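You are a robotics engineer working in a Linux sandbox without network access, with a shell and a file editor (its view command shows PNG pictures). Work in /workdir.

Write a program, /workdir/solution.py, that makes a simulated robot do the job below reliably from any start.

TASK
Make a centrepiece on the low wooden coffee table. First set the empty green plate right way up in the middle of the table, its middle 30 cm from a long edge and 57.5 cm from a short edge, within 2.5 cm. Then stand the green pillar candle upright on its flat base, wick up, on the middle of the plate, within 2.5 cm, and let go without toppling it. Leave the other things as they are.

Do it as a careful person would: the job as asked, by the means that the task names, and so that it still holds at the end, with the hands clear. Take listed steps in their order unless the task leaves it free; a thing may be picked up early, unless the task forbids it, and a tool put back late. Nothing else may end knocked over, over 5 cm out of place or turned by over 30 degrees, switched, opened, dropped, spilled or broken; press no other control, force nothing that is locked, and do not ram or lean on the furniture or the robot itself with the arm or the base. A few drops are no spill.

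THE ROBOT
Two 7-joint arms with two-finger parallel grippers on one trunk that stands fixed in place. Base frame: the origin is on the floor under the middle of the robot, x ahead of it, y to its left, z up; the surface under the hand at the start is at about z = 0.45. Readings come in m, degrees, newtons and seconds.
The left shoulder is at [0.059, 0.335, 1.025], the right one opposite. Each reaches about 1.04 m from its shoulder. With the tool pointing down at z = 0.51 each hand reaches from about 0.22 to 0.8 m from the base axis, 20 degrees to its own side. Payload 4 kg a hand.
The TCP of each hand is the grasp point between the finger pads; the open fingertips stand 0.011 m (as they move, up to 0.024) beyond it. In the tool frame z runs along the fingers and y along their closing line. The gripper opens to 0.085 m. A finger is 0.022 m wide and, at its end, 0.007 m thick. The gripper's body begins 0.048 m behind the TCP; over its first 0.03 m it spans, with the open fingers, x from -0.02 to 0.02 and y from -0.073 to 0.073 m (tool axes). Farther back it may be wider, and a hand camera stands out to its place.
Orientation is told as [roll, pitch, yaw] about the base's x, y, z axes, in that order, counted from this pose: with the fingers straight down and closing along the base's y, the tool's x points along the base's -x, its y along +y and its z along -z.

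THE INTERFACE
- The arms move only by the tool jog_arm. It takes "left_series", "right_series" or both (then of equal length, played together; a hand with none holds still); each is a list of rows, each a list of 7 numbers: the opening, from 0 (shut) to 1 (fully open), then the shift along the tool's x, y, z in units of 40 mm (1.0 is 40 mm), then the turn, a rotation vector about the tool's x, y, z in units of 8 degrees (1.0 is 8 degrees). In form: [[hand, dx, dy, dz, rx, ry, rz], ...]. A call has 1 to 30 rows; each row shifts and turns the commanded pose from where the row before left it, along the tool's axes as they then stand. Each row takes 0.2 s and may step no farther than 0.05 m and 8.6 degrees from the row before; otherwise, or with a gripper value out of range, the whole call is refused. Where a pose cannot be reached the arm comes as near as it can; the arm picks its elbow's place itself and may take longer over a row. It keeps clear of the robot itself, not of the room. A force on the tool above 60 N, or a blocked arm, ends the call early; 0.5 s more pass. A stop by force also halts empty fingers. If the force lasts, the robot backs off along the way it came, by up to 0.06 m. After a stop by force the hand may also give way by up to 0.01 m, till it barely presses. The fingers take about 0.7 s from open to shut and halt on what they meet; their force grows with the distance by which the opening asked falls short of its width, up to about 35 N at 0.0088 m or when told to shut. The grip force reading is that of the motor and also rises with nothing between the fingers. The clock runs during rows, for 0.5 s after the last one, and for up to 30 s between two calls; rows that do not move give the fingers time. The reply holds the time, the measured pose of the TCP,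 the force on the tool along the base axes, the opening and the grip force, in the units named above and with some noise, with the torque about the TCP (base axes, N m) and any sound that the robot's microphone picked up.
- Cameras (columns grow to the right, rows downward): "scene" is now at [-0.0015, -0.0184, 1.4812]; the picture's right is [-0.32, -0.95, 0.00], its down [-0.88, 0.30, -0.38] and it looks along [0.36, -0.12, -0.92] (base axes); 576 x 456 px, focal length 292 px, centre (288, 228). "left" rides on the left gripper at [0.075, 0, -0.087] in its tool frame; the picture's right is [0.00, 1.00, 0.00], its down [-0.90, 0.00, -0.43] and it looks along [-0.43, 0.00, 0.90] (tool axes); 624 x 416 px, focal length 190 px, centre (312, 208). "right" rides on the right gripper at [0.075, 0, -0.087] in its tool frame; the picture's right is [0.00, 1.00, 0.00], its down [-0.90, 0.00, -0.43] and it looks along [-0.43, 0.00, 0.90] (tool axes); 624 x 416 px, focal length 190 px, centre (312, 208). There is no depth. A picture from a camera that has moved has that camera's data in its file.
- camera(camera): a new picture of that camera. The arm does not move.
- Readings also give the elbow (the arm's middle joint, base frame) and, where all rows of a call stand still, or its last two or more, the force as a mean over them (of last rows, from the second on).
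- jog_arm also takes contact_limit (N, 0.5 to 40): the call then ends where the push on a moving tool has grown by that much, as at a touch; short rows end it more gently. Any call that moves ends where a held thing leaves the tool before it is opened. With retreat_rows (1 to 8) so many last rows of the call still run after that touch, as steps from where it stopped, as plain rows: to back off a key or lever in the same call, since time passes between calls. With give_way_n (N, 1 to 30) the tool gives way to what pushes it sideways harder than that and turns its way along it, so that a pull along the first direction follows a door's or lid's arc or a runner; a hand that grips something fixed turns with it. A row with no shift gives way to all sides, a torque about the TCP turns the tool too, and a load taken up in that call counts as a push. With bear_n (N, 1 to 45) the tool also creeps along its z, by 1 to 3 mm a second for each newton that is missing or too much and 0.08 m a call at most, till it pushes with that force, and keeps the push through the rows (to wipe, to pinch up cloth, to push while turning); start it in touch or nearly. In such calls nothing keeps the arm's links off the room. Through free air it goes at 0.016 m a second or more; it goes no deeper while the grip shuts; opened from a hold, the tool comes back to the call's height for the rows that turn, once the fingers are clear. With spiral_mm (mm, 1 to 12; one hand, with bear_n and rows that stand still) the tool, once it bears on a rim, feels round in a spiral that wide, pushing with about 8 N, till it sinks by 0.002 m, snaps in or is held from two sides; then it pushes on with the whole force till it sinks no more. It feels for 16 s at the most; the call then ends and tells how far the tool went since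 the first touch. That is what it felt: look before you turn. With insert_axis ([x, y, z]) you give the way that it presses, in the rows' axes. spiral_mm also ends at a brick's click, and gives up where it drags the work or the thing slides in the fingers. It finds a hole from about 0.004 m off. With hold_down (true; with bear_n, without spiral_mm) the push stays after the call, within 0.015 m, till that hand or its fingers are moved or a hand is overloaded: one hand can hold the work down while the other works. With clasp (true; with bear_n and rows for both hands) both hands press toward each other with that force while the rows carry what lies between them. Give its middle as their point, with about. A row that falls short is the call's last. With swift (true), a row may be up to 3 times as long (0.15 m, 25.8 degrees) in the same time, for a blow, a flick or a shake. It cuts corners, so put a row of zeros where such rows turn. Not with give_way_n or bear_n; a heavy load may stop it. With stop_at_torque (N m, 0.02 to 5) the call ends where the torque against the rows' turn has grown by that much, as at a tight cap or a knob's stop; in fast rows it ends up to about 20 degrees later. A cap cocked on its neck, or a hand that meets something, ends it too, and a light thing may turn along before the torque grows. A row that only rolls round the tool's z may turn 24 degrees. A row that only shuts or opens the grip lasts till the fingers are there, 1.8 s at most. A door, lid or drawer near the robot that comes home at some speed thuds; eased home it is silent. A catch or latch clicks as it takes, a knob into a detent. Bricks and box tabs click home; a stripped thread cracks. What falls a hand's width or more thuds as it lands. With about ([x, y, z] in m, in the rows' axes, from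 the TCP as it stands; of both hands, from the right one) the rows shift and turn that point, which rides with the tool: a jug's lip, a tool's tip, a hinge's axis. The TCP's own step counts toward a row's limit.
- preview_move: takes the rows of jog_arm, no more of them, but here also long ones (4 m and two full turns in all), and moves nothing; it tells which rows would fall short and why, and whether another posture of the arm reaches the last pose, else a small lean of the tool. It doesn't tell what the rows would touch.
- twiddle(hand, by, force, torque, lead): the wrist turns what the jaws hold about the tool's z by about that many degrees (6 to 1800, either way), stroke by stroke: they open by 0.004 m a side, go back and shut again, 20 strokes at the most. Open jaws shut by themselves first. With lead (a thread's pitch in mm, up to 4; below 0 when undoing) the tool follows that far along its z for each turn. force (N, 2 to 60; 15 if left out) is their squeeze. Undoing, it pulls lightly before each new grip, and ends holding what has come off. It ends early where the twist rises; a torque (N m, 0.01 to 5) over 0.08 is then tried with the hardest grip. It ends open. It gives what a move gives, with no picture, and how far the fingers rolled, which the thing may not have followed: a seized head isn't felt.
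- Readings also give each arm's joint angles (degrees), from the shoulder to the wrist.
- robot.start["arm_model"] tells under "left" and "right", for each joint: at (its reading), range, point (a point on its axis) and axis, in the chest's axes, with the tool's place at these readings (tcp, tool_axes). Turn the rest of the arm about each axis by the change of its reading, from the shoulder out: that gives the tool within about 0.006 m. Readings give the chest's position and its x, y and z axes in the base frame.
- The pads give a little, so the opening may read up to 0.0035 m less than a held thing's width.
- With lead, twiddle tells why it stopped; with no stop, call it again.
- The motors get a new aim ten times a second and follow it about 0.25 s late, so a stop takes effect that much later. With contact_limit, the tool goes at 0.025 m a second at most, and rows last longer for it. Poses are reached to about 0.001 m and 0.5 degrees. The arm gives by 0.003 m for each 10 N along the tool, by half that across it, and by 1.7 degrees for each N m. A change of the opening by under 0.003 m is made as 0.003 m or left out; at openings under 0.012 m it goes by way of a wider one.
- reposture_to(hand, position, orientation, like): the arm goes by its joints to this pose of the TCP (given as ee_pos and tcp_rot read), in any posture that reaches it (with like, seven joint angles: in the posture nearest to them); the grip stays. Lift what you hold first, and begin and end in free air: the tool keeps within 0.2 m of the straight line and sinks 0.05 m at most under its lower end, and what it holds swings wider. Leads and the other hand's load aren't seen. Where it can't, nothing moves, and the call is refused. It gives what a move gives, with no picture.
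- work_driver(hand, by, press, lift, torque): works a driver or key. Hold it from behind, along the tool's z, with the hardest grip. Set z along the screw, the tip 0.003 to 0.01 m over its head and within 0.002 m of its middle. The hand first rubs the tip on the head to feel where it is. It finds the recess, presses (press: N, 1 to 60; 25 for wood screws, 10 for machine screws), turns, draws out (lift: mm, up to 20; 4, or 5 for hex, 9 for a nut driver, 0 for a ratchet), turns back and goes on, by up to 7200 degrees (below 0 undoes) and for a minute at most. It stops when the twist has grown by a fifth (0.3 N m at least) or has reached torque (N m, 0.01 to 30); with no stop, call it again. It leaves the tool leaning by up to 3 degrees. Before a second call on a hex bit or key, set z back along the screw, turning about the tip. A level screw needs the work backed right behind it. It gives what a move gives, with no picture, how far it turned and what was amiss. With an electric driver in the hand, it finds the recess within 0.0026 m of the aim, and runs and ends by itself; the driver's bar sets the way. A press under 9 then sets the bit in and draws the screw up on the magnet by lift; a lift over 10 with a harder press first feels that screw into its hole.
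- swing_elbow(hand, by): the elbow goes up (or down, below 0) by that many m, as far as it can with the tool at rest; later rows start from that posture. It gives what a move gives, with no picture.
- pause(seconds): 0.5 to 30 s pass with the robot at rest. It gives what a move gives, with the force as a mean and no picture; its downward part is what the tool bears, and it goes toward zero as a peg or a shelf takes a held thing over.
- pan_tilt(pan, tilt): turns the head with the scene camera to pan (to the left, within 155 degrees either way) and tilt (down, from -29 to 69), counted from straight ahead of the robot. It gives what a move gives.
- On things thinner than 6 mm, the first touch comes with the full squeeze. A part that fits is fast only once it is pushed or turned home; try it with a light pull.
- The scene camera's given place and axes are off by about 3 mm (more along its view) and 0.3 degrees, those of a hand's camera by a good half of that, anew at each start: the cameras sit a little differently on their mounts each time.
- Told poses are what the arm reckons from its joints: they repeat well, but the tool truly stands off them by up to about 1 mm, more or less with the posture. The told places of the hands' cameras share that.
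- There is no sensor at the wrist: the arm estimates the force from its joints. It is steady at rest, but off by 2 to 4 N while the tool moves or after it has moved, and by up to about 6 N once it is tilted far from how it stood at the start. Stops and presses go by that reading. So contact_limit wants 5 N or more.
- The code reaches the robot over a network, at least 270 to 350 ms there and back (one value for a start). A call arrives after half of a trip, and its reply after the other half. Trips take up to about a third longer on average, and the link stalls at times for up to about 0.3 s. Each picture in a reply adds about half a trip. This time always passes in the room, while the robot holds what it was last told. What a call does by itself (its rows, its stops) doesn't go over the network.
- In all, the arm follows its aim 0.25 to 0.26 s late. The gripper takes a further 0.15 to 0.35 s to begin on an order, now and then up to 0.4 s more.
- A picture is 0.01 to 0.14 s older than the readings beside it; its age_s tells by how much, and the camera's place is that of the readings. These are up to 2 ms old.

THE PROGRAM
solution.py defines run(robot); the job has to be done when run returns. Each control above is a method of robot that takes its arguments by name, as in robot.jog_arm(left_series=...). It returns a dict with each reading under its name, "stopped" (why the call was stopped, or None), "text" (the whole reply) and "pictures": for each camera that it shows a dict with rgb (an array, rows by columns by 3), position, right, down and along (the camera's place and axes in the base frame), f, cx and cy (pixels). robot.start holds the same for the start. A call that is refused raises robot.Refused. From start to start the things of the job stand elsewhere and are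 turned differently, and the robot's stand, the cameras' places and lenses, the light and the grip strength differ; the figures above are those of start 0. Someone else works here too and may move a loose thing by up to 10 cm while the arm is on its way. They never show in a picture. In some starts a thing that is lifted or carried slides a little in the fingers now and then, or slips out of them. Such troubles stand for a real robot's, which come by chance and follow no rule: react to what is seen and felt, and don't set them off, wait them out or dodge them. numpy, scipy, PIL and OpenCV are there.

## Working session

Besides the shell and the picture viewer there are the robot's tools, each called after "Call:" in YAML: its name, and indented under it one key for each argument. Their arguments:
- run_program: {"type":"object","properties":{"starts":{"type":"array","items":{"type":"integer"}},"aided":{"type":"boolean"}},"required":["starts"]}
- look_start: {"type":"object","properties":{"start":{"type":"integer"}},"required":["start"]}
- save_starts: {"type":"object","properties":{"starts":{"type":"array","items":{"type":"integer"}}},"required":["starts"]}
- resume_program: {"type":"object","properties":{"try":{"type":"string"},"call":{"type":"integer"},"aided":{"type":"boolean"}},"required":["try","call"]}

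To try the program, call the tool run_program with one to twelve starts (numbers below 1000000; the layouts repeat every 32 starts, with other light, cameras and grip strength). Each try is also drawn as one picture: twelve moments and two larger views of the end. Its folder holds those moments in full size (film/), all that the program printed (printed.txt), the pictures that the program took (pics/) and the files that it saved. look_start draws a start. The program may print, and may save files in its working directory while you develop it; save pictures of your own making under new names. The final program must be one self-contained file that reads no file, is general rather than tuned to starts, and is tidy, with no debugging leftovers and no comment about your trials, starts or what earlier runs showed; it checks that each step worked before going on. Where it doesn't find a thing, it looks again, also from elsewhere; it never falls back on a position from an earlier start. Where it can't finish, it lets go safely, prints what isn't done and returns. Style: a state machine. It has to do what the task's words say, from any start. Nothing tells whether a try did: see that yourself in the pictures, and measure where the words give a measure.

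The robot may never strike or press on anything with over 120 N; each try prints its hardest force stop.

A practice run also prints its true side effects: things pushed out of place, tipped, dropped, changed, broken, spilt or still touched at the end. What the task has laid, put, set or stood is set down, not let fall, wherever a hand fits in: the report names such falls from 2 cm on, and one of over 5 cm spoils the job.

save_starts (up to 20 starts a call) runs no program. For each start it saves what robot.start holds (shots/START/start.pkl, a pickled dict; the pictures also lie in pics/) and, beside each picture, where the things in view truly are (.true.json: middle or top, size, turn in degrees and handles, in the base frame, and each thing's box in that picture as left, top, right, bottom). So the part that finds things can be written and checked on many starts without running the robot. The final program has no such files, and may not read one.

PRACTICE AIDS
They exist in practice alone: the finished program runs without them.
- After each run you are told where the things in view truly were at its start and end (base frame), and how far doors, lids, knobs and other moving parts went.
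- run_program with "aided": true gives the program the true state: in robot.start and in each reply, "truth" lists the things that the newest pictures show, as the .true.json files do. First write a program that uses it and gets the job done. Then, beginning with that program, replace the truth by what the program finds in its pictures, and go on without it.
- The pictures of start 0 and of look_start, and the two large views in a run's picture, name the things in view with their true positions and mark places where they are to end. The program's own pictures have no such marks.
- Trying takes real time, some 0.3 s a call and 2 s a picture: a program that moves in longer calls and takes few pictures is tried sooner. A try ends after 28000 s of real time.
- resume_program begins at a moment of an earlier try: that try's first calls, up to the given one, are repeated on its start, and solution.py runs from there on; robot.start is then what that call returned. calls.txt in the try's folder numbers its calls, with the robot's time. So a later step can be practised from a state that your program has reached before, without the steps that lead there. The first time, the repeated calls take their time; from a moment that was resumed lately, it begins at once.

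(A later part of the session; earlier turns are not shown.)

```bash
cd /workdir && cat parts/p1_base.py parts/p2_rig.py parts/p3_view.py
```

```text
"""Make a centrepiece: the green plate in the middle of the coffee table, the candle upright on it.

A state machine surveys the table, decides what is still to be done, does one
pick-and-place and surveys again, until the pictures show the finished job.
Lengths are metres in the base frame; poses are 4 x 4 matrices.
"""
import enum
import itertools
from dataclasses import dataclass, replace
from functools import cached_property, lru_cache

import cv2
import numpy as np
from scipy import ndimage
from scipy.spatial.distance import cdist
from scipy.spatial.transform import Rotation

HANDS = ("left", "right")
OTHER = {"left": "right", "right": "left"}
UP = np.array([0.0, 0.0, 1.0])
TOOL_DOWN = np.diag([-1.0, 1.0, -1.0])
FULL_GAP = 0.085
CAMERA_IN_TOOL = np.array([0.075, 0.0, -0.087])

TABLE_Z = 0.45
TABLE_HALF = np.array([0.575, 0.30])
PLATE_RADIUS, PLATE_HEIGHT, PLATE_FOOT, PLATE_FLOOR = 0.095, 0.022, 0.058, 0.005
CANDLE_RADIUS, CANDLE_HEIGHT, WICK_LENGTH = 0.033, 0.12, 0.010
TOLERANCE = 0.025


# ---------------------------------------------------------------- geometry

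def norm(v):
    return np.linalg.norm(v, axis=-1)


def dot(a, b):
    return np.sum(a * b, axis=-1)


def unit(v):
    return v / np.maximum(norm(v), 1e-12)[..., None]


def heading(degrees):
    """The level unit vector at this angle from the base's x."""
    angle = np.radians(degrees)
    return np.stack([np.cos(angle), np.sin(angle), np.zeros_like(angle)], axis=-1)


def turn(axis, degrees):
    return Rotation.from_rotvec(np.asarray(axis, float) * degrees, degrees=True).as_matrix()


def turn_between(a, b):
    """The smallest rotation that takes the unit vector a to b."""
    return Rotation.align_vectors([b], [a])[0].as_matrix()


def axes_about(z, x=None):
    """Right-handed axes with this z, and an x as near to the given one as can be."""
    if x is None:
        x = np.where(np.abs(z[..., 2:]) < 0.8, UP, [1.0, 0.0, 0.0])
    x = unit(x - z * dot(x, z)[..., None])
    return np.stack([x, np.cross(z, x), z], axis=-1)


def make_pose(position, axes):
    shape = np.broadcast_shapes(np.shape(position)[:-1], np.shape(axes)[:-2])
    pose = np.zeros(shape + (4, 4))
    pose[..., :3, :3], pose[..., :3, 3], pose[..., 3, 3] = axes, position, 1.0
    return pose


def shifted(pose, by):
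    return make_pose(pose[..., :3, 3] + by, pose[..., :3, :3])


def placed(pose, points):
    """Points given in the axes of a pose, or of many poses, in the base frame."""
    return points @ np.swapaxes(pose[..., :3, :3], -1, -2) + pose[..., None, :3, 3]


def pose_step(a, b):
    """The shift, and the turn as a rotation vector in degrees, from pose a to b in a's axes."""
    step = np.linalg.inv(a) @ b
    return step[:3, 3], Rotation.from_matrix(step[:3, :3]).as_rotvec(degrees=True)


def poses_between(a, b, count):
    """So many even steps from pose a (left out) to pose b."""
    shift, rotation = pose_step(a, b)
    share = np.linspace(0, 1, count + 1)[1:, None]
    return a @ make_pose(share * shift, Rotation.from_rotvec(share * rotation, degrees=True).as_matrix())


def box_distance(points, half):
    over = np.abs(points) - half
    return norm(np.maximum(over, 0)) + np.minimum(over.max(axis=-1), 0)


def segment_distance(points, a, b):
    a, b = np.asarray(a), np.asarray(b)
    share = np.clip(dot(points - a, b - a) / dot(b - a, b - a), 0, 1)
    return norm(points - a - share[..., None] * (b - a))


@dataclass(frozen=True)
class Table:
    middle: np.ndarray
    angle: float

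    @property
    def axes(self):
        return turn(UP, self.angle)

    def point(self, along, across):
        return self.middle + np.multiply.outer(along, self.axes[:, 0]) + np.multiply.outer(across, self.axes[:, 1])

    def beyond_edge(self, points):
        """How far points lie outside the top, seen from above; below zero on it."""
        return box_distance(((points - self.middle) @ self.axes)[..., :2], TABLE_HALF)


@dataclass(frozen=True)
class Thing:
    """A body of revolution; its axis runs from its base to its top."""
    centre: np.ndarray
    axis: np.ndarray

    @property
    def tilt(self):
        return np.degrees(np.arccos(np.clip(self.axis[2], -1, 1)))

    def moved(self, pose):
        return replace(self, centre=placed(pose, self.centre)[0], axis=pose[:3, :3] @ self.axis)

    def flipped(self):
        return replace(self, axis=-self.axis)

    def apart(self, other):
        """About how far its farthest point lies from that of the same thing in another place."""
        return norm(self.centre - other.centre) + norm(self.TOP) * norm(self.axis - other.axis)

    def section(self, points):
        """Points as (distance from the axis, height above the centre along it)."""
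        height = (points - self.centre) @ self.axis
        return np.stack([norm(points - self.centre - height[..., None] * self.axis), height], axis=-1)

    def ring(self, radius, height, count):
        spokes = heading(np.arange(count) * 360.0 / count) @ axes_about(self.axis).T
        return self.centre + height * self.axis + radius * spokes

    def surface(self, spacing=0.03):
        return np.vstack([self.ring(r, h, int(2 * np.pi * r / spacing) + 1) for r, h in self.RINGS])

    def depth(self):
        """How far its lowest point lies under its centre."""
        rise = self.axis[..., 2]
        return np.max([r * np.sqrt(np.maximum(1 - rise ** 2, 0)) - h * rise for r, h in (self.BASE, self.TOP)], axis=0)

    def met_by(self, eyes, rays):
        """Whether rays meet the cylinder BULK that stands for it, and how far out; it may hold many places."""
        radius, height, half = self.BULK
        centre, axis = np.atleast_2d(np.float32(self.centre + height * self.axis), np.float32(self.axis))
        eye_up, ray_up = axis @ eyes.T - dot(axis, centre)[:, None], axis @ rays.T
        across = np.maximum(1 - ray_up ** 2, 1e-6)
        nearest = (centre @ rays.T - dot(eyes, rays) + eye_up * ray_up) / across
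        eye_out = dot(eyes, eyes) - 2 * centre @ eyes.T + dot(centre, centre)[:, None] - eye_up ** 2
        chord = nearest ** 2 - (eye_out - radius ** 2) / across
        up = eye_up + nearest * ray_up
        met = (chord > 0) & (np.maximum(np.abs(up) - half, 0) ** 2 <= chord * ray_up ** 2)
        return met, nearest - (up - np.clip(up, -half, half)) / np.where(ray_up == 0, 1, ray_up)


class Plate(Thing):
    NAME, HELD_GAP, PLAY, SQUARE = "plate", 0.004, 0.03, 5
    BASE, TOP = (PLATE_FOOT, -PLATE_HEIGHT / 2), (PLATE_RADIUS, PLATE_HEIGHT / 2 - 0.001)
    BULK = (PLATE_RADIUS - 0.001, 0.008, 0.003)
    PROFILE = ((0.0, -0.0085), (0.055, -0.0085), (0.066, 0.003), (0.093, 0.009))
    EDGES = (BASE, (0.094, 0.0085))
    RINGS = (BASE, TOP, (0.075, 0.005), (0.045, -0.008), (0.02, -0.008))

    def distance(self, points):
        section = self.section(points)
        return np.min([segment_distance(section, a, b) for a, b in itertools.pairwise(self.PROFILE)], axis=0) - 0.002

    def flipped(self):
        """The plate the other way up with its rim in the same place."""
        return Plate(self.centre + 2 * self.TOP[1] * self.axis, -self.axis)

    def grips(self):
        return plate_grips(self)

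    def gripped_well(self):
        """Whether a plate given in the tool's axes has its rim well between the pads."""
        return self.section(np.zeros(3))[0] < PLATE_RADIUS + 0.017


class Candle(Thing):
    NAME, HELD_GAP, PLAY, SQUARE = "candle", 2 * CANDLE_RADIUS, 0.006, 5
    BASE, TOP = (CANDLE_RADIUS, -CANDLE_HEIGHT / 2), (CANDLE_RADIUS, CANDLE_HEIGHT / 2)
    BULK = (CANDLE_RADIUS, 0.0, CANDLE_HEIGHT / 2)
    EDGES = ((0.031, -0.06), (0.0328, -0.058), (0.0328, 0.058), (0.031, 0.06))
    RINGS = (BASE, TOP, (CANDLE_RADIUS, -0.02), (CANDLE_RADIUS, 0.02), (0.0, BASE[1]), (0.0, TOP[1]))

    def distance(self, points):
        return box_distance(self.section(points), self.TOP)

    def grips(self):
        return candle_grips(self)

    def gripped_well(self):
        """Whether a candle given in the tool's axes has its widest part well between the pads."""
        return (np.abs(self.section(np.zeros(3))) < [0.015, 0.04]).all()


def plate_goal(table):
    return Plate(table.middle + PLATE_HEIGHT / 2 * UP, UP)


def candle_goal(plate):
    return Candle(np.append(plate.centre[:2], TABLE_Z + PLATE_FLOOR + CANDLE_HEIGHT / 2), UP)


# ---------------------------------------------------------------- the robot's shape and joints

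def fingertip_reach(gap):
    return 0.0243 - 0.0133 * (gap / FULL_GAP) ** 3


@lru_cache
def hand_balls(gap):
    """Balls that fill a hand with this opening: centres in the tool's axes, and radii."""
    tip = fingertip_reach(gap)
    ankle = np.array([gap / 2 + 0.018, tip - 0.048])
    knee = np.array([0.0515 + 0.13 * gap, -0.066 - 0.25 * gap])
    balls = []
    for x, y in itertools.product((-1, 1), repeat=2):
        balls += [(x * 0.0065, y * (gap / 2 + 0.0055), tip - back, 0.0055) for back in (0.007, 0.019, 0.031)]
        balls += [(x * 0.008, y * out, z, 0.011) for out, z in (ankle, (ankle + knee) / 2, knee)]
    balls += [(0, y, -0.068, 0.02) for y in (-0.016, 0.016)]
    balls += [(0, 0, z, 0.042) for z in (-0.102, -0.135, -0.17, -0.21, -0.25)]
    balls += [(0.082, 0, -0.098, 0.02), (0.055, 0, -0.113, 0.011), (-0.04, 0, -0.1, 0.025)]
    balls += [(0.058, y, -0.152, 0.025) for y in (-0.024, 0.0, 0.024)]
    balls = np.array(balls)
    return balls[:, :3], balls[:, 3]


def trunk_distance(points):
    """Distance from the shoulder beam, the column under it, the neck and the shoulders."""
    beam = box_distance(points - [0.028, 0.0, 0.685], [0.118, 0.46, 0.06])
    column = segment_distance(points, [0, 0, 0], [0, 0, 0.62]) - 0.12
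    neck = segment_distance(points, [-0.04, 0, 0.7], [-0.04, 0, 1.5]) - 0.07
    folded = np.concatenate([points[..., :1], np.abs(points[..., 1:2]), points[..., 2:]], axis=-1)
    shoulders = segment_distance(folded, [0.06, 0.33, 0.75], [0.06, 0.33, 1.03]) - 0.06
    return np.min([beam, column, neck, shoulders], axis=0)


class Arm:
    """Kinematics of one arm, for many sets of joint angles (radians) at once."""
    LINK_RADII = np.array([0.06, 0.06, 0.065, 0.055, 0.055, 0.055, 0.055])
    TOOL_TO_WRIST = 0.31

    def __init__(self, model, chest):
        self.zero = np.radians(model["at"])
        self.limits = np.radians(model["range"])
        self.points = placed(chest, np.array(model["point"]))
        self.axes = unit(np.array(model["axis"]) @ chest[:3, :3].T)
        tool_axes = Rotation.from_matrix(np.array(model["tool_axes"]).T).as_matrix()
        self.tool = chest @ make_pose(np.array(model["tcp"]), tool_axes)
        self.cross = np.array([np.cross(np.eye(3), axis) for axis in self.axes])
        self.shoulder, self.span = self.points[1], norm(np.diff(self.points[1::2], axis=0)).sum()

    def forward(self, joints):
        """The tool's poses, and a point on and the direction of every joint's axis."""
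        change = (joints - self.zero)[..., None, None]
        turns = np.eye(3) + np.sin(change) * self.cross + (1 - np.cos(change)) * (self.cross @ self.cross)
        reaches = np.diff(np.vstack([self.points, self.tool[:3, 3]]), axis=0)
        points, axes = np.empty(joints.shape + (3,)), np.empty(joints.shape + (3,))
        at, rotation = self.points[0], np.eye(3)
        for j in range(7):
            points[..., j, :], axes[..., j, :] = at, rotation @ self.axes[j]
            rotation = rotation @ turns[..., j, :, :]
            at = at + rotation @ reaches[j]
        return make_pose(at, rotation @ self.tool[:3, :3]), points, axes

    def solve(self, joints, goals, rounds):
        """Moves the joints to the goals by least change, as the robot does; also gives the miss."""
        lever = 0.3
        for _ in range(rounds):
            tool, points, axes = self.forward(joints)
            twist = np.cross(tool[:, :3, :3], goals[..., :3, :3], axis=-2).sum(axis=-1) / 2
            error = np.hstack([goals[..., :3, 3] - tool[:, :3, 3], lever * twist])
            rates = np.concatenate([np.cross(axes, tool[:, None, :3, 3] - points), lever * axes], axis=2)
            damped = rates.transpose(0, 2, 1) @ rates + 1e-4 * np.eye(6)
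            step = (rates @ np.linalg.solve(damped, error[..., None]))[..., 0]
            joints = joints + step / np.maximum(1, np.abs(step).max(axis=1, keepdims=True) / 0.5)
        return joints, norm((tool - goals)[..., :3, :].reshape(-1, 12) * np.tile([lever] * 3 + [1], 3))

    def link_balls(self, points):
        """Centres of the balls that fill the upper arm and the forearm (radii: LINK_RADII)."""
        shoulder, elbow, wrist = points[..., 1, :], points[..., 3, :], points[..., 5, :]
        return np.stack([shoulder + share * (elbow - shoulder) for share in (0.55, 0.78, 1.0)]
                        + [elbow + share * (wrist - elbow) for share in (0.25, 0.5, 0.75, 1.0)], axis=-2)

    def balls(self, joints, gap):
        """Centres and radii of the balls that fill the arm and its hand."""
        tool, points, _ = self.forward(joints)
        centres, radii = hand_balls(gap)
        return (np.concatenate([self.link_balls(points), placed(tool, centres)], axis=-2),
                np.concatenate([self.LINK_RADII, radii]))

    def freedom(self, joints):
        """Degrees left before a joint is at its end, or the wrist folded against the forearm."""
        room = np.degrees(np.minimum(joints - self.limits[:, 0], self.limits[:, 1] - joints))
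        return (room - [0, 0, 0, 0, 0, 10, 0]).min(axis=-1)


# ---------------------------------------------------------------- the robot

class Setback(Exception):
    """A step did not work as planned; the hand lets go safely and the table is surveyed anew."""


class Rig:
    """The robot's controls in terms of poses, with its latest readings."""
    STILL = [0.0] * 6

    def __init__(self, robot):
        self.robot, self.readings = robot, robot.start
        chest = make_pose(np.array(robot.start["chest position"]), np.array(robot.start["chest axes"]).T)
        self.arms = {hand: Arm(robot.start["arm_model"][hand], chest) for hand in HANDS}
        self.opening = {hand: min(1.0, self.gap(hand) / FULL_GAP) for hand in HANDS}

    def pose(self, hand):
        axes = Rotation.from_euler("xyz", self.readings[hand + "_tcp_rot"], degrees=True).as_matrix()
        return make_pose(np.array(self.readings[hand + "_ee_pos"]), axes @ TOOL_DOWN)

    def joints(self, hand):
        return np.radians(self.readings[hand + "_joint angles"])

    def gap(self, hand):
        return self.readings[hand + "_finger_gap"]

    def balls(self, hand):
        return self.arms[hand].balls(self.joints(hand), self.gap(hand))

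    def view(self, camera, picture=None):
        if picture is None:
            picture = self.robot.camera(camera=camera)["pictures"][camera]
        return View(picture, *map(np.concatenate, zip(*map(self.balls, HANDS))))

    def views(self):
        return [self.view(camera) for camera in ("scene",) + HANDS]

    def face(self, point):
        """Turns the head to a point."""
        ray = point - self.robot.start["pictures"]["scene"]["position"]
        tilt = np.degrees(np.arctan2(-ray[2], norm(ray[:2])))
        self.readings = self.robot.pan_tilt(pan=float(np.degrees(np.arctan2(ray[1], ray[0]))), tilt=float(min(tilt, 65)))

    def rows(self, hand, poses, shift_step, turn_step):
        rows, at = [], self.pose(hand)
        for goal in poses:
            shift, rotation = pose_step(at, goal)
            for pose in poses_between(at, goal, int(max(norm(shift) / shift_step, norm(rotation) / turn_step)) + 1):
                shift, rotation = pose_step(at, pose)
                rows.append([self.opening[hand]] + (shift / 0.04).tolist() + (rotation / 8).tolist())
                at = pose
        return rows

    def move(self, hand, poses, speed=0.2, turn_speed=40, **options):
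        """Takes the tool through poses (m/s, degrees/s); gives why it was stopped, or None."""
        rows = self.rows(hand, poses, speed * 0.2, turn_speed * 0.2)
        for first in range(0, len(rows), 30):
            self.readings = self.robot.jog_arm(**{hand + "_series": rows[first:first + 30]}, **options)
            if self.readings["stopped"]:
                return self.readings["stopped"]
            if "out of reach" in self.readings["text"] and first + 30 < len(rows):
                return "out of reach"
        return None

    def move_both(self, poses):
        """Takes both tools at once to their poses, or as near as they come."""
        series = {hand: self.rows(hand, [poses[hand]], 0.045, 8) for hand in HANDS}
        length = min(30, max(map(len, series.values())))
        self.readings = self.robot.jog_arm(**{
            hand + "_series": (rows + [[self.opening[hand]] + self.STILL] * length)[:length]
            for hand, rows in series.items()})

    def is_at(self, hand, pose, distance=0.006, degrees=4):
        shift, rotation = pose_step(self.pose(hand), pose)
        return norm(shift) < distance and norm(rotation) < degrees

    def go(self, hand, poses, **options):
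        """A move that has to arrive."""
        stopped = self.move(hand, poses, **options)
        if not self.is_at(hand, poses[-1]):
            raise Setback(f"the {hand} hand did not arrive ({stopped or 'out of reach'})")

    def can_follow(self, hand, poses):
        """Asks the robot whether the tool can pass through these poses from where it is."""
        poses = poses[np.unique(np.linspace(0, len(poses) - 1, 30).round().astype(int))]
        try:
            reply = self.robot.preview_move(**{hand + "_series": self.rows(hand, poses, np.inf, np.inf)})
        except self.robot.Refused:
            return False
        return "fall short" not in reply["text"]

    def set_gap(self, hand, gap, stages=1):
        """Opens or shuts the fingers, in stages where it has to be gentle."""
        gaps = np.linspace(self.gap(hand), gap, stages + 1)[1:]
        rows = [[float(np.clip(each / FULL_GAP, 0, 1))] + self.STILL for each in gaps]
        self.opening[hand] = rows[-1][0]
        self.readings = self.robot.jog_arm(**{hand + "_series": rows + rows[-1:]})

    def swing(self, hand, joints):
        """Takes the arm to a posture along the straight line between the joint angles."""
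        start = self.joints(hand)
        change = np.degrees(np.abs(joints - start).max())
        if change < 4:
            return
        for each in np.linspace(start, joints, int(change / 60) + 2)[1:]:
            pose = self.arms[hand].forward(each)[0]
            angles = Rotation.from_matrix(pose[:3, :3] @ TOOL_DOWN).as_euler("xyz", degrees=True)
            try:
                self.readings = self.robot.reposture_to(hand=hand, position=pose[:3, 3].tolist(),
                                                        orientation=angles.tolist(), like=np.degrees(each).tolist())
            except self.robot.Refused as refusal:
                raise Setback(f"the {hand} arm cannot change its posture ({refusal})") from None
            if self.readings["stopped"]:
                raise Setback(f"the {hand} arm was stopped ({self.readings['stopped']})")


# ---------------------------------------------------------------- pictures

class View:
    """A picture with its camera, and with the parts of it that the robot itself covers."""

    def __init__(self, picture, ball_centres, ball_radii):
        self.eye = np.array(picture["position"], float)
        self.axes = np.column_stack([picture[key] for key in ("right", "down", "along")])
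        self.focal, self.centre = picture["f"], np.array([picture["cx"], picture["cy"]]) - 0.5
        self.rgb = cv2.GaussianBlur(picture["rgb"].astype(np.float32), (0, 0), 0.6)
        red, green, blue = cv2.split(self.rgb)
        self.green = (green - np.maximum(red, blue)) / (green + np.maximum(red, blue) + 12)
        self.warmth = (2 * red - green - blue) / (2 * red + green + blue + 24)
        self.free = self._free_of_robot(ball_centres - self.eye, ball_radii)

    def _free_of_robot(self, centres, radii):
        """How far each pixel's ray runs before it meets the robot, 2 m at most."""
        height, width = self.green.shape
        rays = self.rays(np.dstack(np.meshgrid(np.arange(0, width, 4), np.arange(0, height, 4))) + 1.5)
        apart = norm(centres) > radii + 0.005
        centres, radii = centres[apart], radii[apart] + 0.002
        along = rays @ centres.T
        free = np.where(along > np.sqrt(norm(centres) ** 2 - radii ** 2), along - radii / 2, 2.0).min(axis=-1)
        for level in (0.63, 0.68, 0.74, 0.82, 0.9, 1.0):
            if level < self.eye[2]:
                free[trunk_distance(self.on_level(rays, level)) < 0.01] = 0
        return cv2.resize(np.float32(free), (width, height))

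    @cached_property
    def specks(self):
        """By what share each pixel is darker than its surroundings, where it belongs to something small."""
        return cv2.morphologyEx(np.log(self.rgb[..., 1] + 5), cv2.MORPH_BLACKHAT, np.ones((11, 11)))

    def rays(self, pixels):
        flat = (pixels - self.centre) / self.focal
        return unit(flat @ self.axes[:, :2].T + self.axes[:, 2])

    def on_level(self, rays, z):
        """Where rays come down to a height; far away for those that never do."""
        return self.eye + rays * ((z - self.eye[2]) / np.minimum(rays[..., 2:], -1e-3))

    def project(self, points):
        local = (points - self.eye) @ self.axes
        return self.centre + self.focal * local[..., :2] / np.maximum(local[..., 2:], 1e-3)

    @staticmethod
    def read(image, pixels):
        """An image's values at pixels; zero outside it."""
        rows = np.clip(pixels, -9, 9999).reshape(-1, pixels.shape[-2], 2).astype(np.float32)
        return cv2.remap(image, rows, None, cv2.INTER_LINEAR).reshape(pixels.shape[:-1] + image.shape[2:])

    def sees(self, pixels, distance=1.8):
        return self.read(self.free, pixels) > distance


def median_seen(values, seen):
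    """The median over the first axis of the values that were seen; nan where none was."""
    ordered = np.sort(np.where(seen, values, np.nan), axis=0)
    count = seen.sum(axis=0, keepdims=True)
    return (np.take_along_axis(ordered, (count - 1) // 2, 0) + np.take_along_axis(ordered, count // 2, 0))[0] / 2


def peak_offsets(strength, steps):
    """For each row, where along the steps it peaks, to a fraction of a step, and how high."""
    rows, at = np.arange(len(strength)), strength[:, 1:-1].argmax(axis=1) + 1
    before, peak, after = strength[rows, at - 1], strength[rows, at], strength[rows, at + 1]
    between = np.clip(0.5 * (after - before) / np.maximum(2 * peak - before - after, 1e-9), -1, 1)
    return steps[at] + between * (steps[1] - steps[0]), peak


def robust_step(slopes, misses, weights, scale, stiffness):
    """The change of parameters that best cancels the misses, heeding large ones less."""
    step = np.zeros(slopes.shape[1])
    for widen in (4, 2, 1, 1):
        heed = weights / (1 + ((misses - slopes @ step) / (widen * scale)) ** 2) ** 2
        step = np.linalg.solve(slopes.T @ (heed[:, None] * slopes) + stiffness, slopes.T @ (heed * misses))
    return step


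def guess_table(views):
    """Roughly, the table top: the rectangle of its size that is warmer in colour than its surroundings."""
    steps, margin = np.arange(-80, 81) * 0.02, 40
    ground = [0.6, 0.0, TABLE_Z] + np.dstack(np.meshgrid(steps, steps, [0.0], indexing="ij"))
    places = ground[margin:-margin, margin:-margin]
    pixels = [view.project(ground) for view in views]
    warmth = median_seen(np.array([view.read(view.warmth, at) for view, at in zip(views, pixels)]),
                         np.array([view.sees(at) for view, at in zip(views, pixels)]))
    level = np.mean(np.nanpercentile(warmth[margin:-margin, margin:-margin], [40, 90]))
    wood = np.nan_to_num(np.clip((warmth - level) / 0.04, -1, 1), nan=-0.2).astype(np.float32)
    angles, fits = np.arange(-90, 90, 3), []
    for angle in angles:
        beyond = Table(places[margin, margin], angle).beyond_edge(places)
        top, border = np.float32(beyond < 0), np.float32((beyond > 0) & (beyond < 0.1))
        fits.append(cv2.matchTemplate(np.maximum(wood, -0.2), top, cv2.TM_CCORR)
                    - cv2.matchTemplate(wood, border, cv2.TM_CCORR))
    best = np.unravel_index(np.argmax(fits), np.shape(fits))
    return Table(places[best[1:]], angles[best[0]])


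def find_table(views):
    """The table top, fitted to its edges in the pictures; None if they do not bear it out."""
    table = guess_table(views)
    side = np.repeat(np.arange(4), [12, 12, 22, 22])
    outward = np.array([[1.0, 0.0], [-1.0, 0.0], [0.0, 1.0], [0.0, -1.0]])[side]
    along = np.concatenate([np.linspace(-0.92, 0.92, count) for count in np.bincount(side)])
    spots = (outward + along[:, None] * np.abs(outward[:, ::-1])) * TABLE_HALF
    slopes = np.column_stack([outward, spots[:, 0] * outward[:, 1] - spots[:, 1] * outward[:, 0]])
    for reach in (0.05, 0.03, 0.015, 0.015):
        steps = np.arange(-reach, reach + 1e-6, 0.0015)
        lines = (spots[:, None, None] + steps[:, None] * outward[:, None, None]
                 + np.linspace(-0.02, 0.02, 7)[:, None, None] * outward[:, None, None, ::-1])
        misses, weights = [], []
        for view in views:
            pixels = view.project(table.point(lines[..., 0], lines[..., 1]))
            red, green, blue = np.moveaxis(view.read(view.rgb, pixels).mean(axis=1), -1, 0)
            wood = np.log(np.maximum(2 * red - (green + blue) / 2, 20))
            miss, peak = peak_offsets(-ndimage.gaussian_filter1d(wood, 1.5, order=1, mode="nearest"), steps)
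            misses.append(miss)
            weights.append(np.clip(peak / 0.04, 0, 1) * view.sees(pixels).all(axis=(1, 2)))
        misses, weights = np.concatenate(misses), np.concatenate(weights)
        step = robust_step(np.tile(slopes, (len(views), 1)), misses, weights, reach / 3, 0.01 * np.eye(3))
        table = Table(table.point(*step[:2]), table.angle + np.degrees(step[2]))
    support = np.bincount(np.tile(side, len(views)), weights * (np.abs(misses) < 0.005))
    return table if support.min() > 5 or support[:2].max() > 25 < support[2:].min() else None
```

```bash
cd /workdir && cat parts/p4_things.py parts/p5_space.py
```

```text
# ---------------------------------------------------------------- the plate and the candle

EDGE_SHRINK = 0.33  # pixels by which a dark thing on bright wood looks too small


class GreenRays:
    """Rays from all views through the green patches on the table (+1) and through what lies around them (-1)."""

    def __init__(self, views, table):
        ground = table.point(*np.meshgrid(*(np.arange(-half - 0.12, half + 0.12, 0.01) for half in TABLE_HALF))) + 0.02 * UP
        eyes, rays, labels, votes, voters = [], [], [], 0, 0
        for view in views:
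            pixels = view.project(ground)
            seen, green = view.sees(pixels), view.read(view.green, pixels) > 0.04
            glare = ~green & (view.read(view.rgb, pixels).min(axis=-1) > 150)
            used = ndimage.binary_dilation(green & seen, iterations=4) & seen & ~glare
            rays.append(unit(ground[used] - view.eye))
            eyes.append(np.broadcast_to(view.eye, rays[-1].shape))
            labels.append(np.where(green[used], 1, -1))
            votes, voters = votes + (green & seen), voters + (seen & ~glare)
        self.eyes, self.rays, self.labels = (np.float32(np.concatenate(each)) for each in (eyes, rays, labels))
        self.seeds = ground[(votes >= 2) & (votes >= 0.6 * voters) & (table.beyond_edge(ground) < 0.03)]
        self.random = np.random.default_rng(0)

    def search(self, kind, other=None, start=None):
        """The place of a thing that best explains the green which the other one leaves, by evolution."""
        free = np.ones(len(self.rays), bool) if other is None else ~other.met_by(self.eyes, self.rays)[0][0]
        eyes, rays, labels = self.eyes[free], self.rays[free], self.labels[free]
        centres = self.random.choice(self.seeds, 400)
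        axes = np.where(self.random.random((400, 1)) < 0.3, UP, heading(self.random.uniform(0, 360, 400)))
        if kind is Plate:
            axes = unit(UP + 0.4 * axes)
        if start is not None:
            centres[0], axes[0] = start.centre, start.axis
        for spread in 0.02 * 0.78 ** np.arange(9):
            lowest = TABLE_Z + kind(centres, axes).depth()
            centres[:, 2] = np.clip(centres[:, 2], lowest - 0.012, lowest + PLATE_HEIGHT)
            best = np.argsort(-(kind(centres, axes).met_by(eyes, rays)[0] @ labels))[:15]
            found = kind(centres[best[0]], axes[best[0]])
            noise = self.random.normal(0, spread, (2, 150, 3)) * (np.arange(150) >= 15)[:, None]
            centres, axes = centres[np.tile(best, 10)] + 0.6 * noise[0], unit(axes[np.tile(best, 10)] + 10 * noise[1])
        return found


def outline(thing, view, count=60):
    """Points around a thing's outline in a view, and the outward directions there in the picture."""
    points = np.vstack([thing.ring(*ring, 48) for ring in thing.EDGES])
    corners = points[cv2.convexHull(np.float32(view.project(points)), returnPoints=False)[:, 0]]
    corners = np.vstack([corners, corners[:1]])
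    sides = np.diff(view.project(corners), axis=0)
    lengths = np.concatenate([[0], np.cumsum(norm(sides) + 1e-9)])
    at = (np.arange(count) + 0.5) * lengths[-1] / count
    points = np.column_stack([np.interp(at, lengths, coordinate) for coordinate in corners.T])
    return points, unit(sides)[np.searchsorted(lengths, at) - 1, ::-1] * [1, -1]


def outline_misses(thing, other, view, reach):
    """How far (pixels) the edges in a view lie outside a thing's outline, and how a move would change that."""
    points, outward = outline(thing, view)
    pixels, offsets = view.project(points), points - view.eye
    scale = view.focal / np.maximum(offsets @ view.axes[:, 2], 0.02)
    steps = np.linspace(-1, 1, 25)
    widths = np.clip(reach * scale, 2.5, 30)
    lines = pixels[:, None] + (widths[:, None] * steps)[..., None] * outward[:, None]
    inner, outer = (view.read(view.rgb, lines + side * outward[:, None]) for side in (-0.8, 0.8))
    change = (inner - outer) / (inner + outer + 20).mean(axis=-1, keepdims=True)
    clear = view.sees(lines, norm(offsets)[:, None])
    strength, seen = change[..., 1] - change[..., 0], clear[:, 8:17].all(axis=1)
    if other is not None:
        met, distance = other.met_by(view.eye[None], unit(offsets))
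        strength[met[0]] = 0.6 * np.abs(change[met[0], :, 1])
        seen &= ~met[0] | (distance[0] > norm(offsets))
    miss, peak = peak_offsets(strength * np.exp(-steps ** 2) * clear, steps)
    sideways = dot(outward, pixels - view.centre)[:, None] / view.focal
    push = scale[:, None] * (outward @ view.axes[:, :2].T - sideways * view.axes[:, 2])
    slopes = np.hstack([push, np.cross(points - thing.centre, push)])
    return slopes[seen], (miss * widths + EDGE_SHRINK)[seen], np.clip(peak / 0.12, 0, 1)[seen], scale[seen]


def fit_outline(thing, other, views, fixed=()):
    """Moves a thing onto its edges in the views; fixed names the shifts (0 to 2) and turns (3 to 5) left out.

    Also gives the share of its outline that the edges bear out; nan if too little of it is in view.
    """
    stiffness = np.diag(np.where(np.isin(range(6), fixed), 1e12, [1e3, 1e3, 1e3, 10, 10, 10]))
    for reach in (0.014, 0.014, 0.009, 0.009, 0.005, 0.005):
        found = [outline_misses(thing, other, view, reach) for view in views]
        slopes, misses, weights, scales = map(np.concatenate, zip(*found))
        step = robust_step(slopes, misses, weights, np.maximum(1.0, reach / 3 * scales), stiffness)
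        thing = replace(thing, centre=thing.centre + step[:3], axis=Rotation.from_rotvec(step[3:]).apply(thing.axis))
    return thing, np.mean(weights * (np.abs(misses) < 1 + 0.002 * scales)) if len(misses) > 20 else np.nan


def at_rest(thing, other):
    """The nearest place in which a thing lies or stands squarely on the table or in the plate."""
    lying = abs(thing.axis[2]) < 0.7
    square = replace(thing, axis=unit(thing.axis * ([1, 1, 0] if lying else UP)))
    in_plate = isinstance(other, Plate) and other.tilt < 5 and norm((thing.centre - other.centre)[:2]) < 0.03
    floor = TABLE_Z + (PLATE_FLOOR if in_plate and not lying else 0)
    return replace(square, centre=np.append(thing.centre[:2], floor + square.depth()))


def locate(thing, other, views):
    """Fits a thing that is not held, as resting squarely if it nearly does; None if it is not there."""
    thing, share = fit_outline(thing, other, views)
    rest = at_rest(thing, other)
    if -0.015 < thing.centre[2] - rest.centre[2] < 0.006 and dot(rest.axis, thing.axis) > np.cos(np.radians(thing.SQUARE)):
        thing, share = fit_outline(rest, other, views, fixed=(2, 3, 4))
    return thing if share > 0.5 else None


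def locate_held(held, tool, other, views):
    """Fits a held thing, which may have slid or pivoted between the fingers; None if it is not there."""
    closing, best, best_score = tool[:3, 1], None, -np.inf
    for slide, pivot in itertools.product((0, 0.015, 0.03), range(-42, 43, 6)):
        sunk = shifted(tool, -slide * (UP - closing * closing[2]))
        guess = held.moved(sunk @ make_pose(np.zeros(3), turn([0, 1, 0], pivot)))
        seen, share = fit_outline(guess, other, views, fixed=(3, 4, 5))
        if share > 0.45 and abs(dot(seen.centre - guess.centre, closing)) < held.PLAY:
            score = share - 0.06 * (pivot != 0) - 0.001 * abs(pivot)
            if isinstance(held, Candle):
                score += min(0.3, wick_contrast(seen, views, slack=0.0005))
            if score > best_score:
                best, best_score = seen, score
    return best


def ring_contrast(plate, radius, height, candle, views):
    """How clearly a ring about the plate's axis shows as an edge in the views."""
    circles = np.array([plate.ring(radius + out, height, 48) for out in np.linspace(-0.002, 0.002, 3)])
    total = 0.0
    for view in views:
        pixels = view.project(circles)
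        seen = view.sees(pixels).all(axis=0) & ~candle.met_by(view.eye[None], unit(circles[1] - view.eye))[0][0]
        steps = np.abs(np.diff(np.log(view.read(view.rgb, pixels)[..., 1] + 10), axis=0))
        total += np.minimum(steps, 0.1)[:, seen].sum() / max(seen.sum(), 30)
    return total


def right_way(plate, candle, views):
    """The plate with its true side up: by its rim's height if it lies flat, else by its well or its foot showing."""
    plate = plate if plate.axis[2] > 0 else plate.flipped()
    if plate.tilt < 6:
        upright = plate.centre[2] + plate.TOP[1] > TABLE_Z + PLATE_HEIGHT / 2
    else:
        upright = ring_contrast(plate, 0.065, 0.003, candle, views) > ring_contrast(plate, 0.058, 0.026, candle, views)
    return plate if upright else plate.flipped()


def find_things(views, table):
    """The plate and the candle, each None if it is not found. Which end has the wick is left open."""
    green = GreenRays(views, table)
    if len(green.seeds) == 0:
        return None, None
    plate = green.search(Plate)
    candle = green.search(Candle, plate)
    plate = green.search(Plate, candle, plate)
    candle = green.search(Candle, plate, candle)
    plate = locate(right_way(fit_outline(plate, candle, views)[0], candle, views), candle, views)
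    return plate, locate(candle if candle.axis[2] > 0 else candle.flipped(), plate, views)


def wick_contrast(candle, views, slack=0.004):
    """By what share a thin line off the middle of the candle's top is darker than its surroundings, in the nearest view."""
    top = candle.centre + CANDLE_HEIGHT / 2 * candle.axis
    view = min(views, key=lambda view: norm(view.eye - top))
    line = top + np.linspace(0.2, 0.9, 5)[:, None] * WICK_LENGTH * candle.axis
    nearby = np.dstack(np.meshgrid(*[np.linspace(-slack, slack, 11)] * 2)).reshape(-1, 1, 2) @ view.axes[:, :2].T
    return view.read(view.specks, view.project(line + nearby)).mean(axis=1).max()


# ---------------------------------------------------------------- what else is in the way

CELL = 0.01
GRID_HALF = TABLE_HALF + 0.15


def grid_over(table, height):
    """The points of a grid over the table, indexed along it, across it and upward."""
    along, across = (np.arange(-half, half + CELL / 2, CELL) for half in GRID_HALF)
    ground = table.point(*np.meshgrid(along, across, indexing="ij"))
    return ground[:, :, None] + np.arange(0, height, CELL)[:, None] * UP


def find_clutter(views, table, things):
    """The height of the other things over each cell of the table: where most views show a sharp edge."""
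    points = grid_over(table, 0.4)
    evidence = np.zeros(points.shape[:-1], np.float32)
    for view in views:
        shade = cv2.GaussianBlur(np.log(view.rgb + 25), (0, 0), 1.0)
        slope = np.hypot(cv2.Sobel(shade, -1, 1, 0), cv2.Sobel(shade, -1, 0, 1)).max(axis=-1) / 8
        edges = cv2.morphologyEx(np.float32(slope > 0.06), cv2.MORPH_CLOSE, np.ones((7, 7)))
        rays = view.rays(np.dstack(np.meshgrid(*map(np.arange, edges.shape[::-1]))))
        known = np.float32(np.max([np.multiply(*thing.met_by(view.eye[None], rays.reshape(-1, 3))) for thing in things], axis=0))
        known = known.reshape(edges.shape)
        on_top = table.beyond_edge(view.on_level(rays, TABLE_Z)) < -0.015
        worth = np.where(on_top, 1, np.clip(1 - 1.5 * cv2.blur(edges, (41, 41)), 0, 1))
        votes = np.where(edges > 0, worth, -1.5) * (view.free > 1.8) * (cv2.dilate(known, np.ones((7, 7))) == 0)
        pixels = view.project(points)
        before_green = norm(points - view.eye) < view.read(known * (view.green > 0.04), pixels)
        evidence += view.read(np.float32(votes), pixels) - 3 * before_green
    filled = (evidence > 2.5) & (table.beyond_edge(points) < -0.02)
    filled[filled] = np.min([thing.distance(points[filled]) for thing in things], axis=0) > 0.02
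    parts, _ = ndimage.label(filled, np.ones((3, 3, 3)))
    real = np.intersect1d(parts[..., :3], np.flatnonzero(np.bincount(parts[..., 1:].ravel()) >= 25))
    heights = np.max((filled & np.isin(parts, real)) * (points[..., 2] - TABLE_Z + CELL / 2), axis=2)
    beside = np.min([thing.distance(points[:, :, :12]).min(axis=2) for thing in things], axis=0)
    shadow = (heights < 0.06) & (beside < 0.035)
    return ndimage.grey_closing(np.where(shadow, 0, heights), 5) * (beside > 0.016)


class Space:
    """Distances from the clutter, given by its heights, and from some things."""

    def __init__(self, table, heights, *things):
        self.table = table
        points = grid_over(table, 0.55)
        solid = points[..., 2] - TABLE_Z < heights[..., None] - 1e-6
        self.field = (ndimage.distance_transform_edt(~solid) - 0.5) * CELL if solid.any() else np.ones(solid.shape)
        for thing in things:
            near = norm(points - thing.centre) < 0.32
            self.field[near] = np.minimum(self.field[near], thing.distance(points[near]))

    def distance(self, points):
        cells = ((points - self.table.middle) @ self.table.axes + [*GRID_HALF, 0]) / CELL
        return ndimage.map_coordinates(self.field, np.moveaxis(cells, -1, 0), order=1, mode="nearest")

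    def room(self, centres, radii):
        """The least gap between a group of balls and what is on the table."""
        return (self.distance(centres) - radii).min(axis=-1)

    def arm_room(self, centres, radii):
        """The least gap to that, to the trunk, and to the height of furniture away from the table."""
        furniture = np.maximum(0.3 - self.table.beyond_edge(centres), centres[..., 2] - 0.66)
        return (np.min([self.distance(centres), trunk_distance(centres), furniture], axis=0) - radii).min(axis=-1)

    def lift(self, centres, radii, margin):
        """How far each group of balls has to be raised to keep a margin from the table and what is on it."""
        lift = np.maximum(0, 0.012 - over_table(centres, radii))
        tight = np.ones(lift.shape, bool)
        for _ in range(25):
            tight[tight] = self.room(centres[tight] + lift[tight][:, None, None] * UP, radii) < margin[tight]
            lift += CELL * tight
        return lift


def over_table(centres, radii):
    return (centres[..., 2] - radii).min(axis=-1) - TABLE_Z
```

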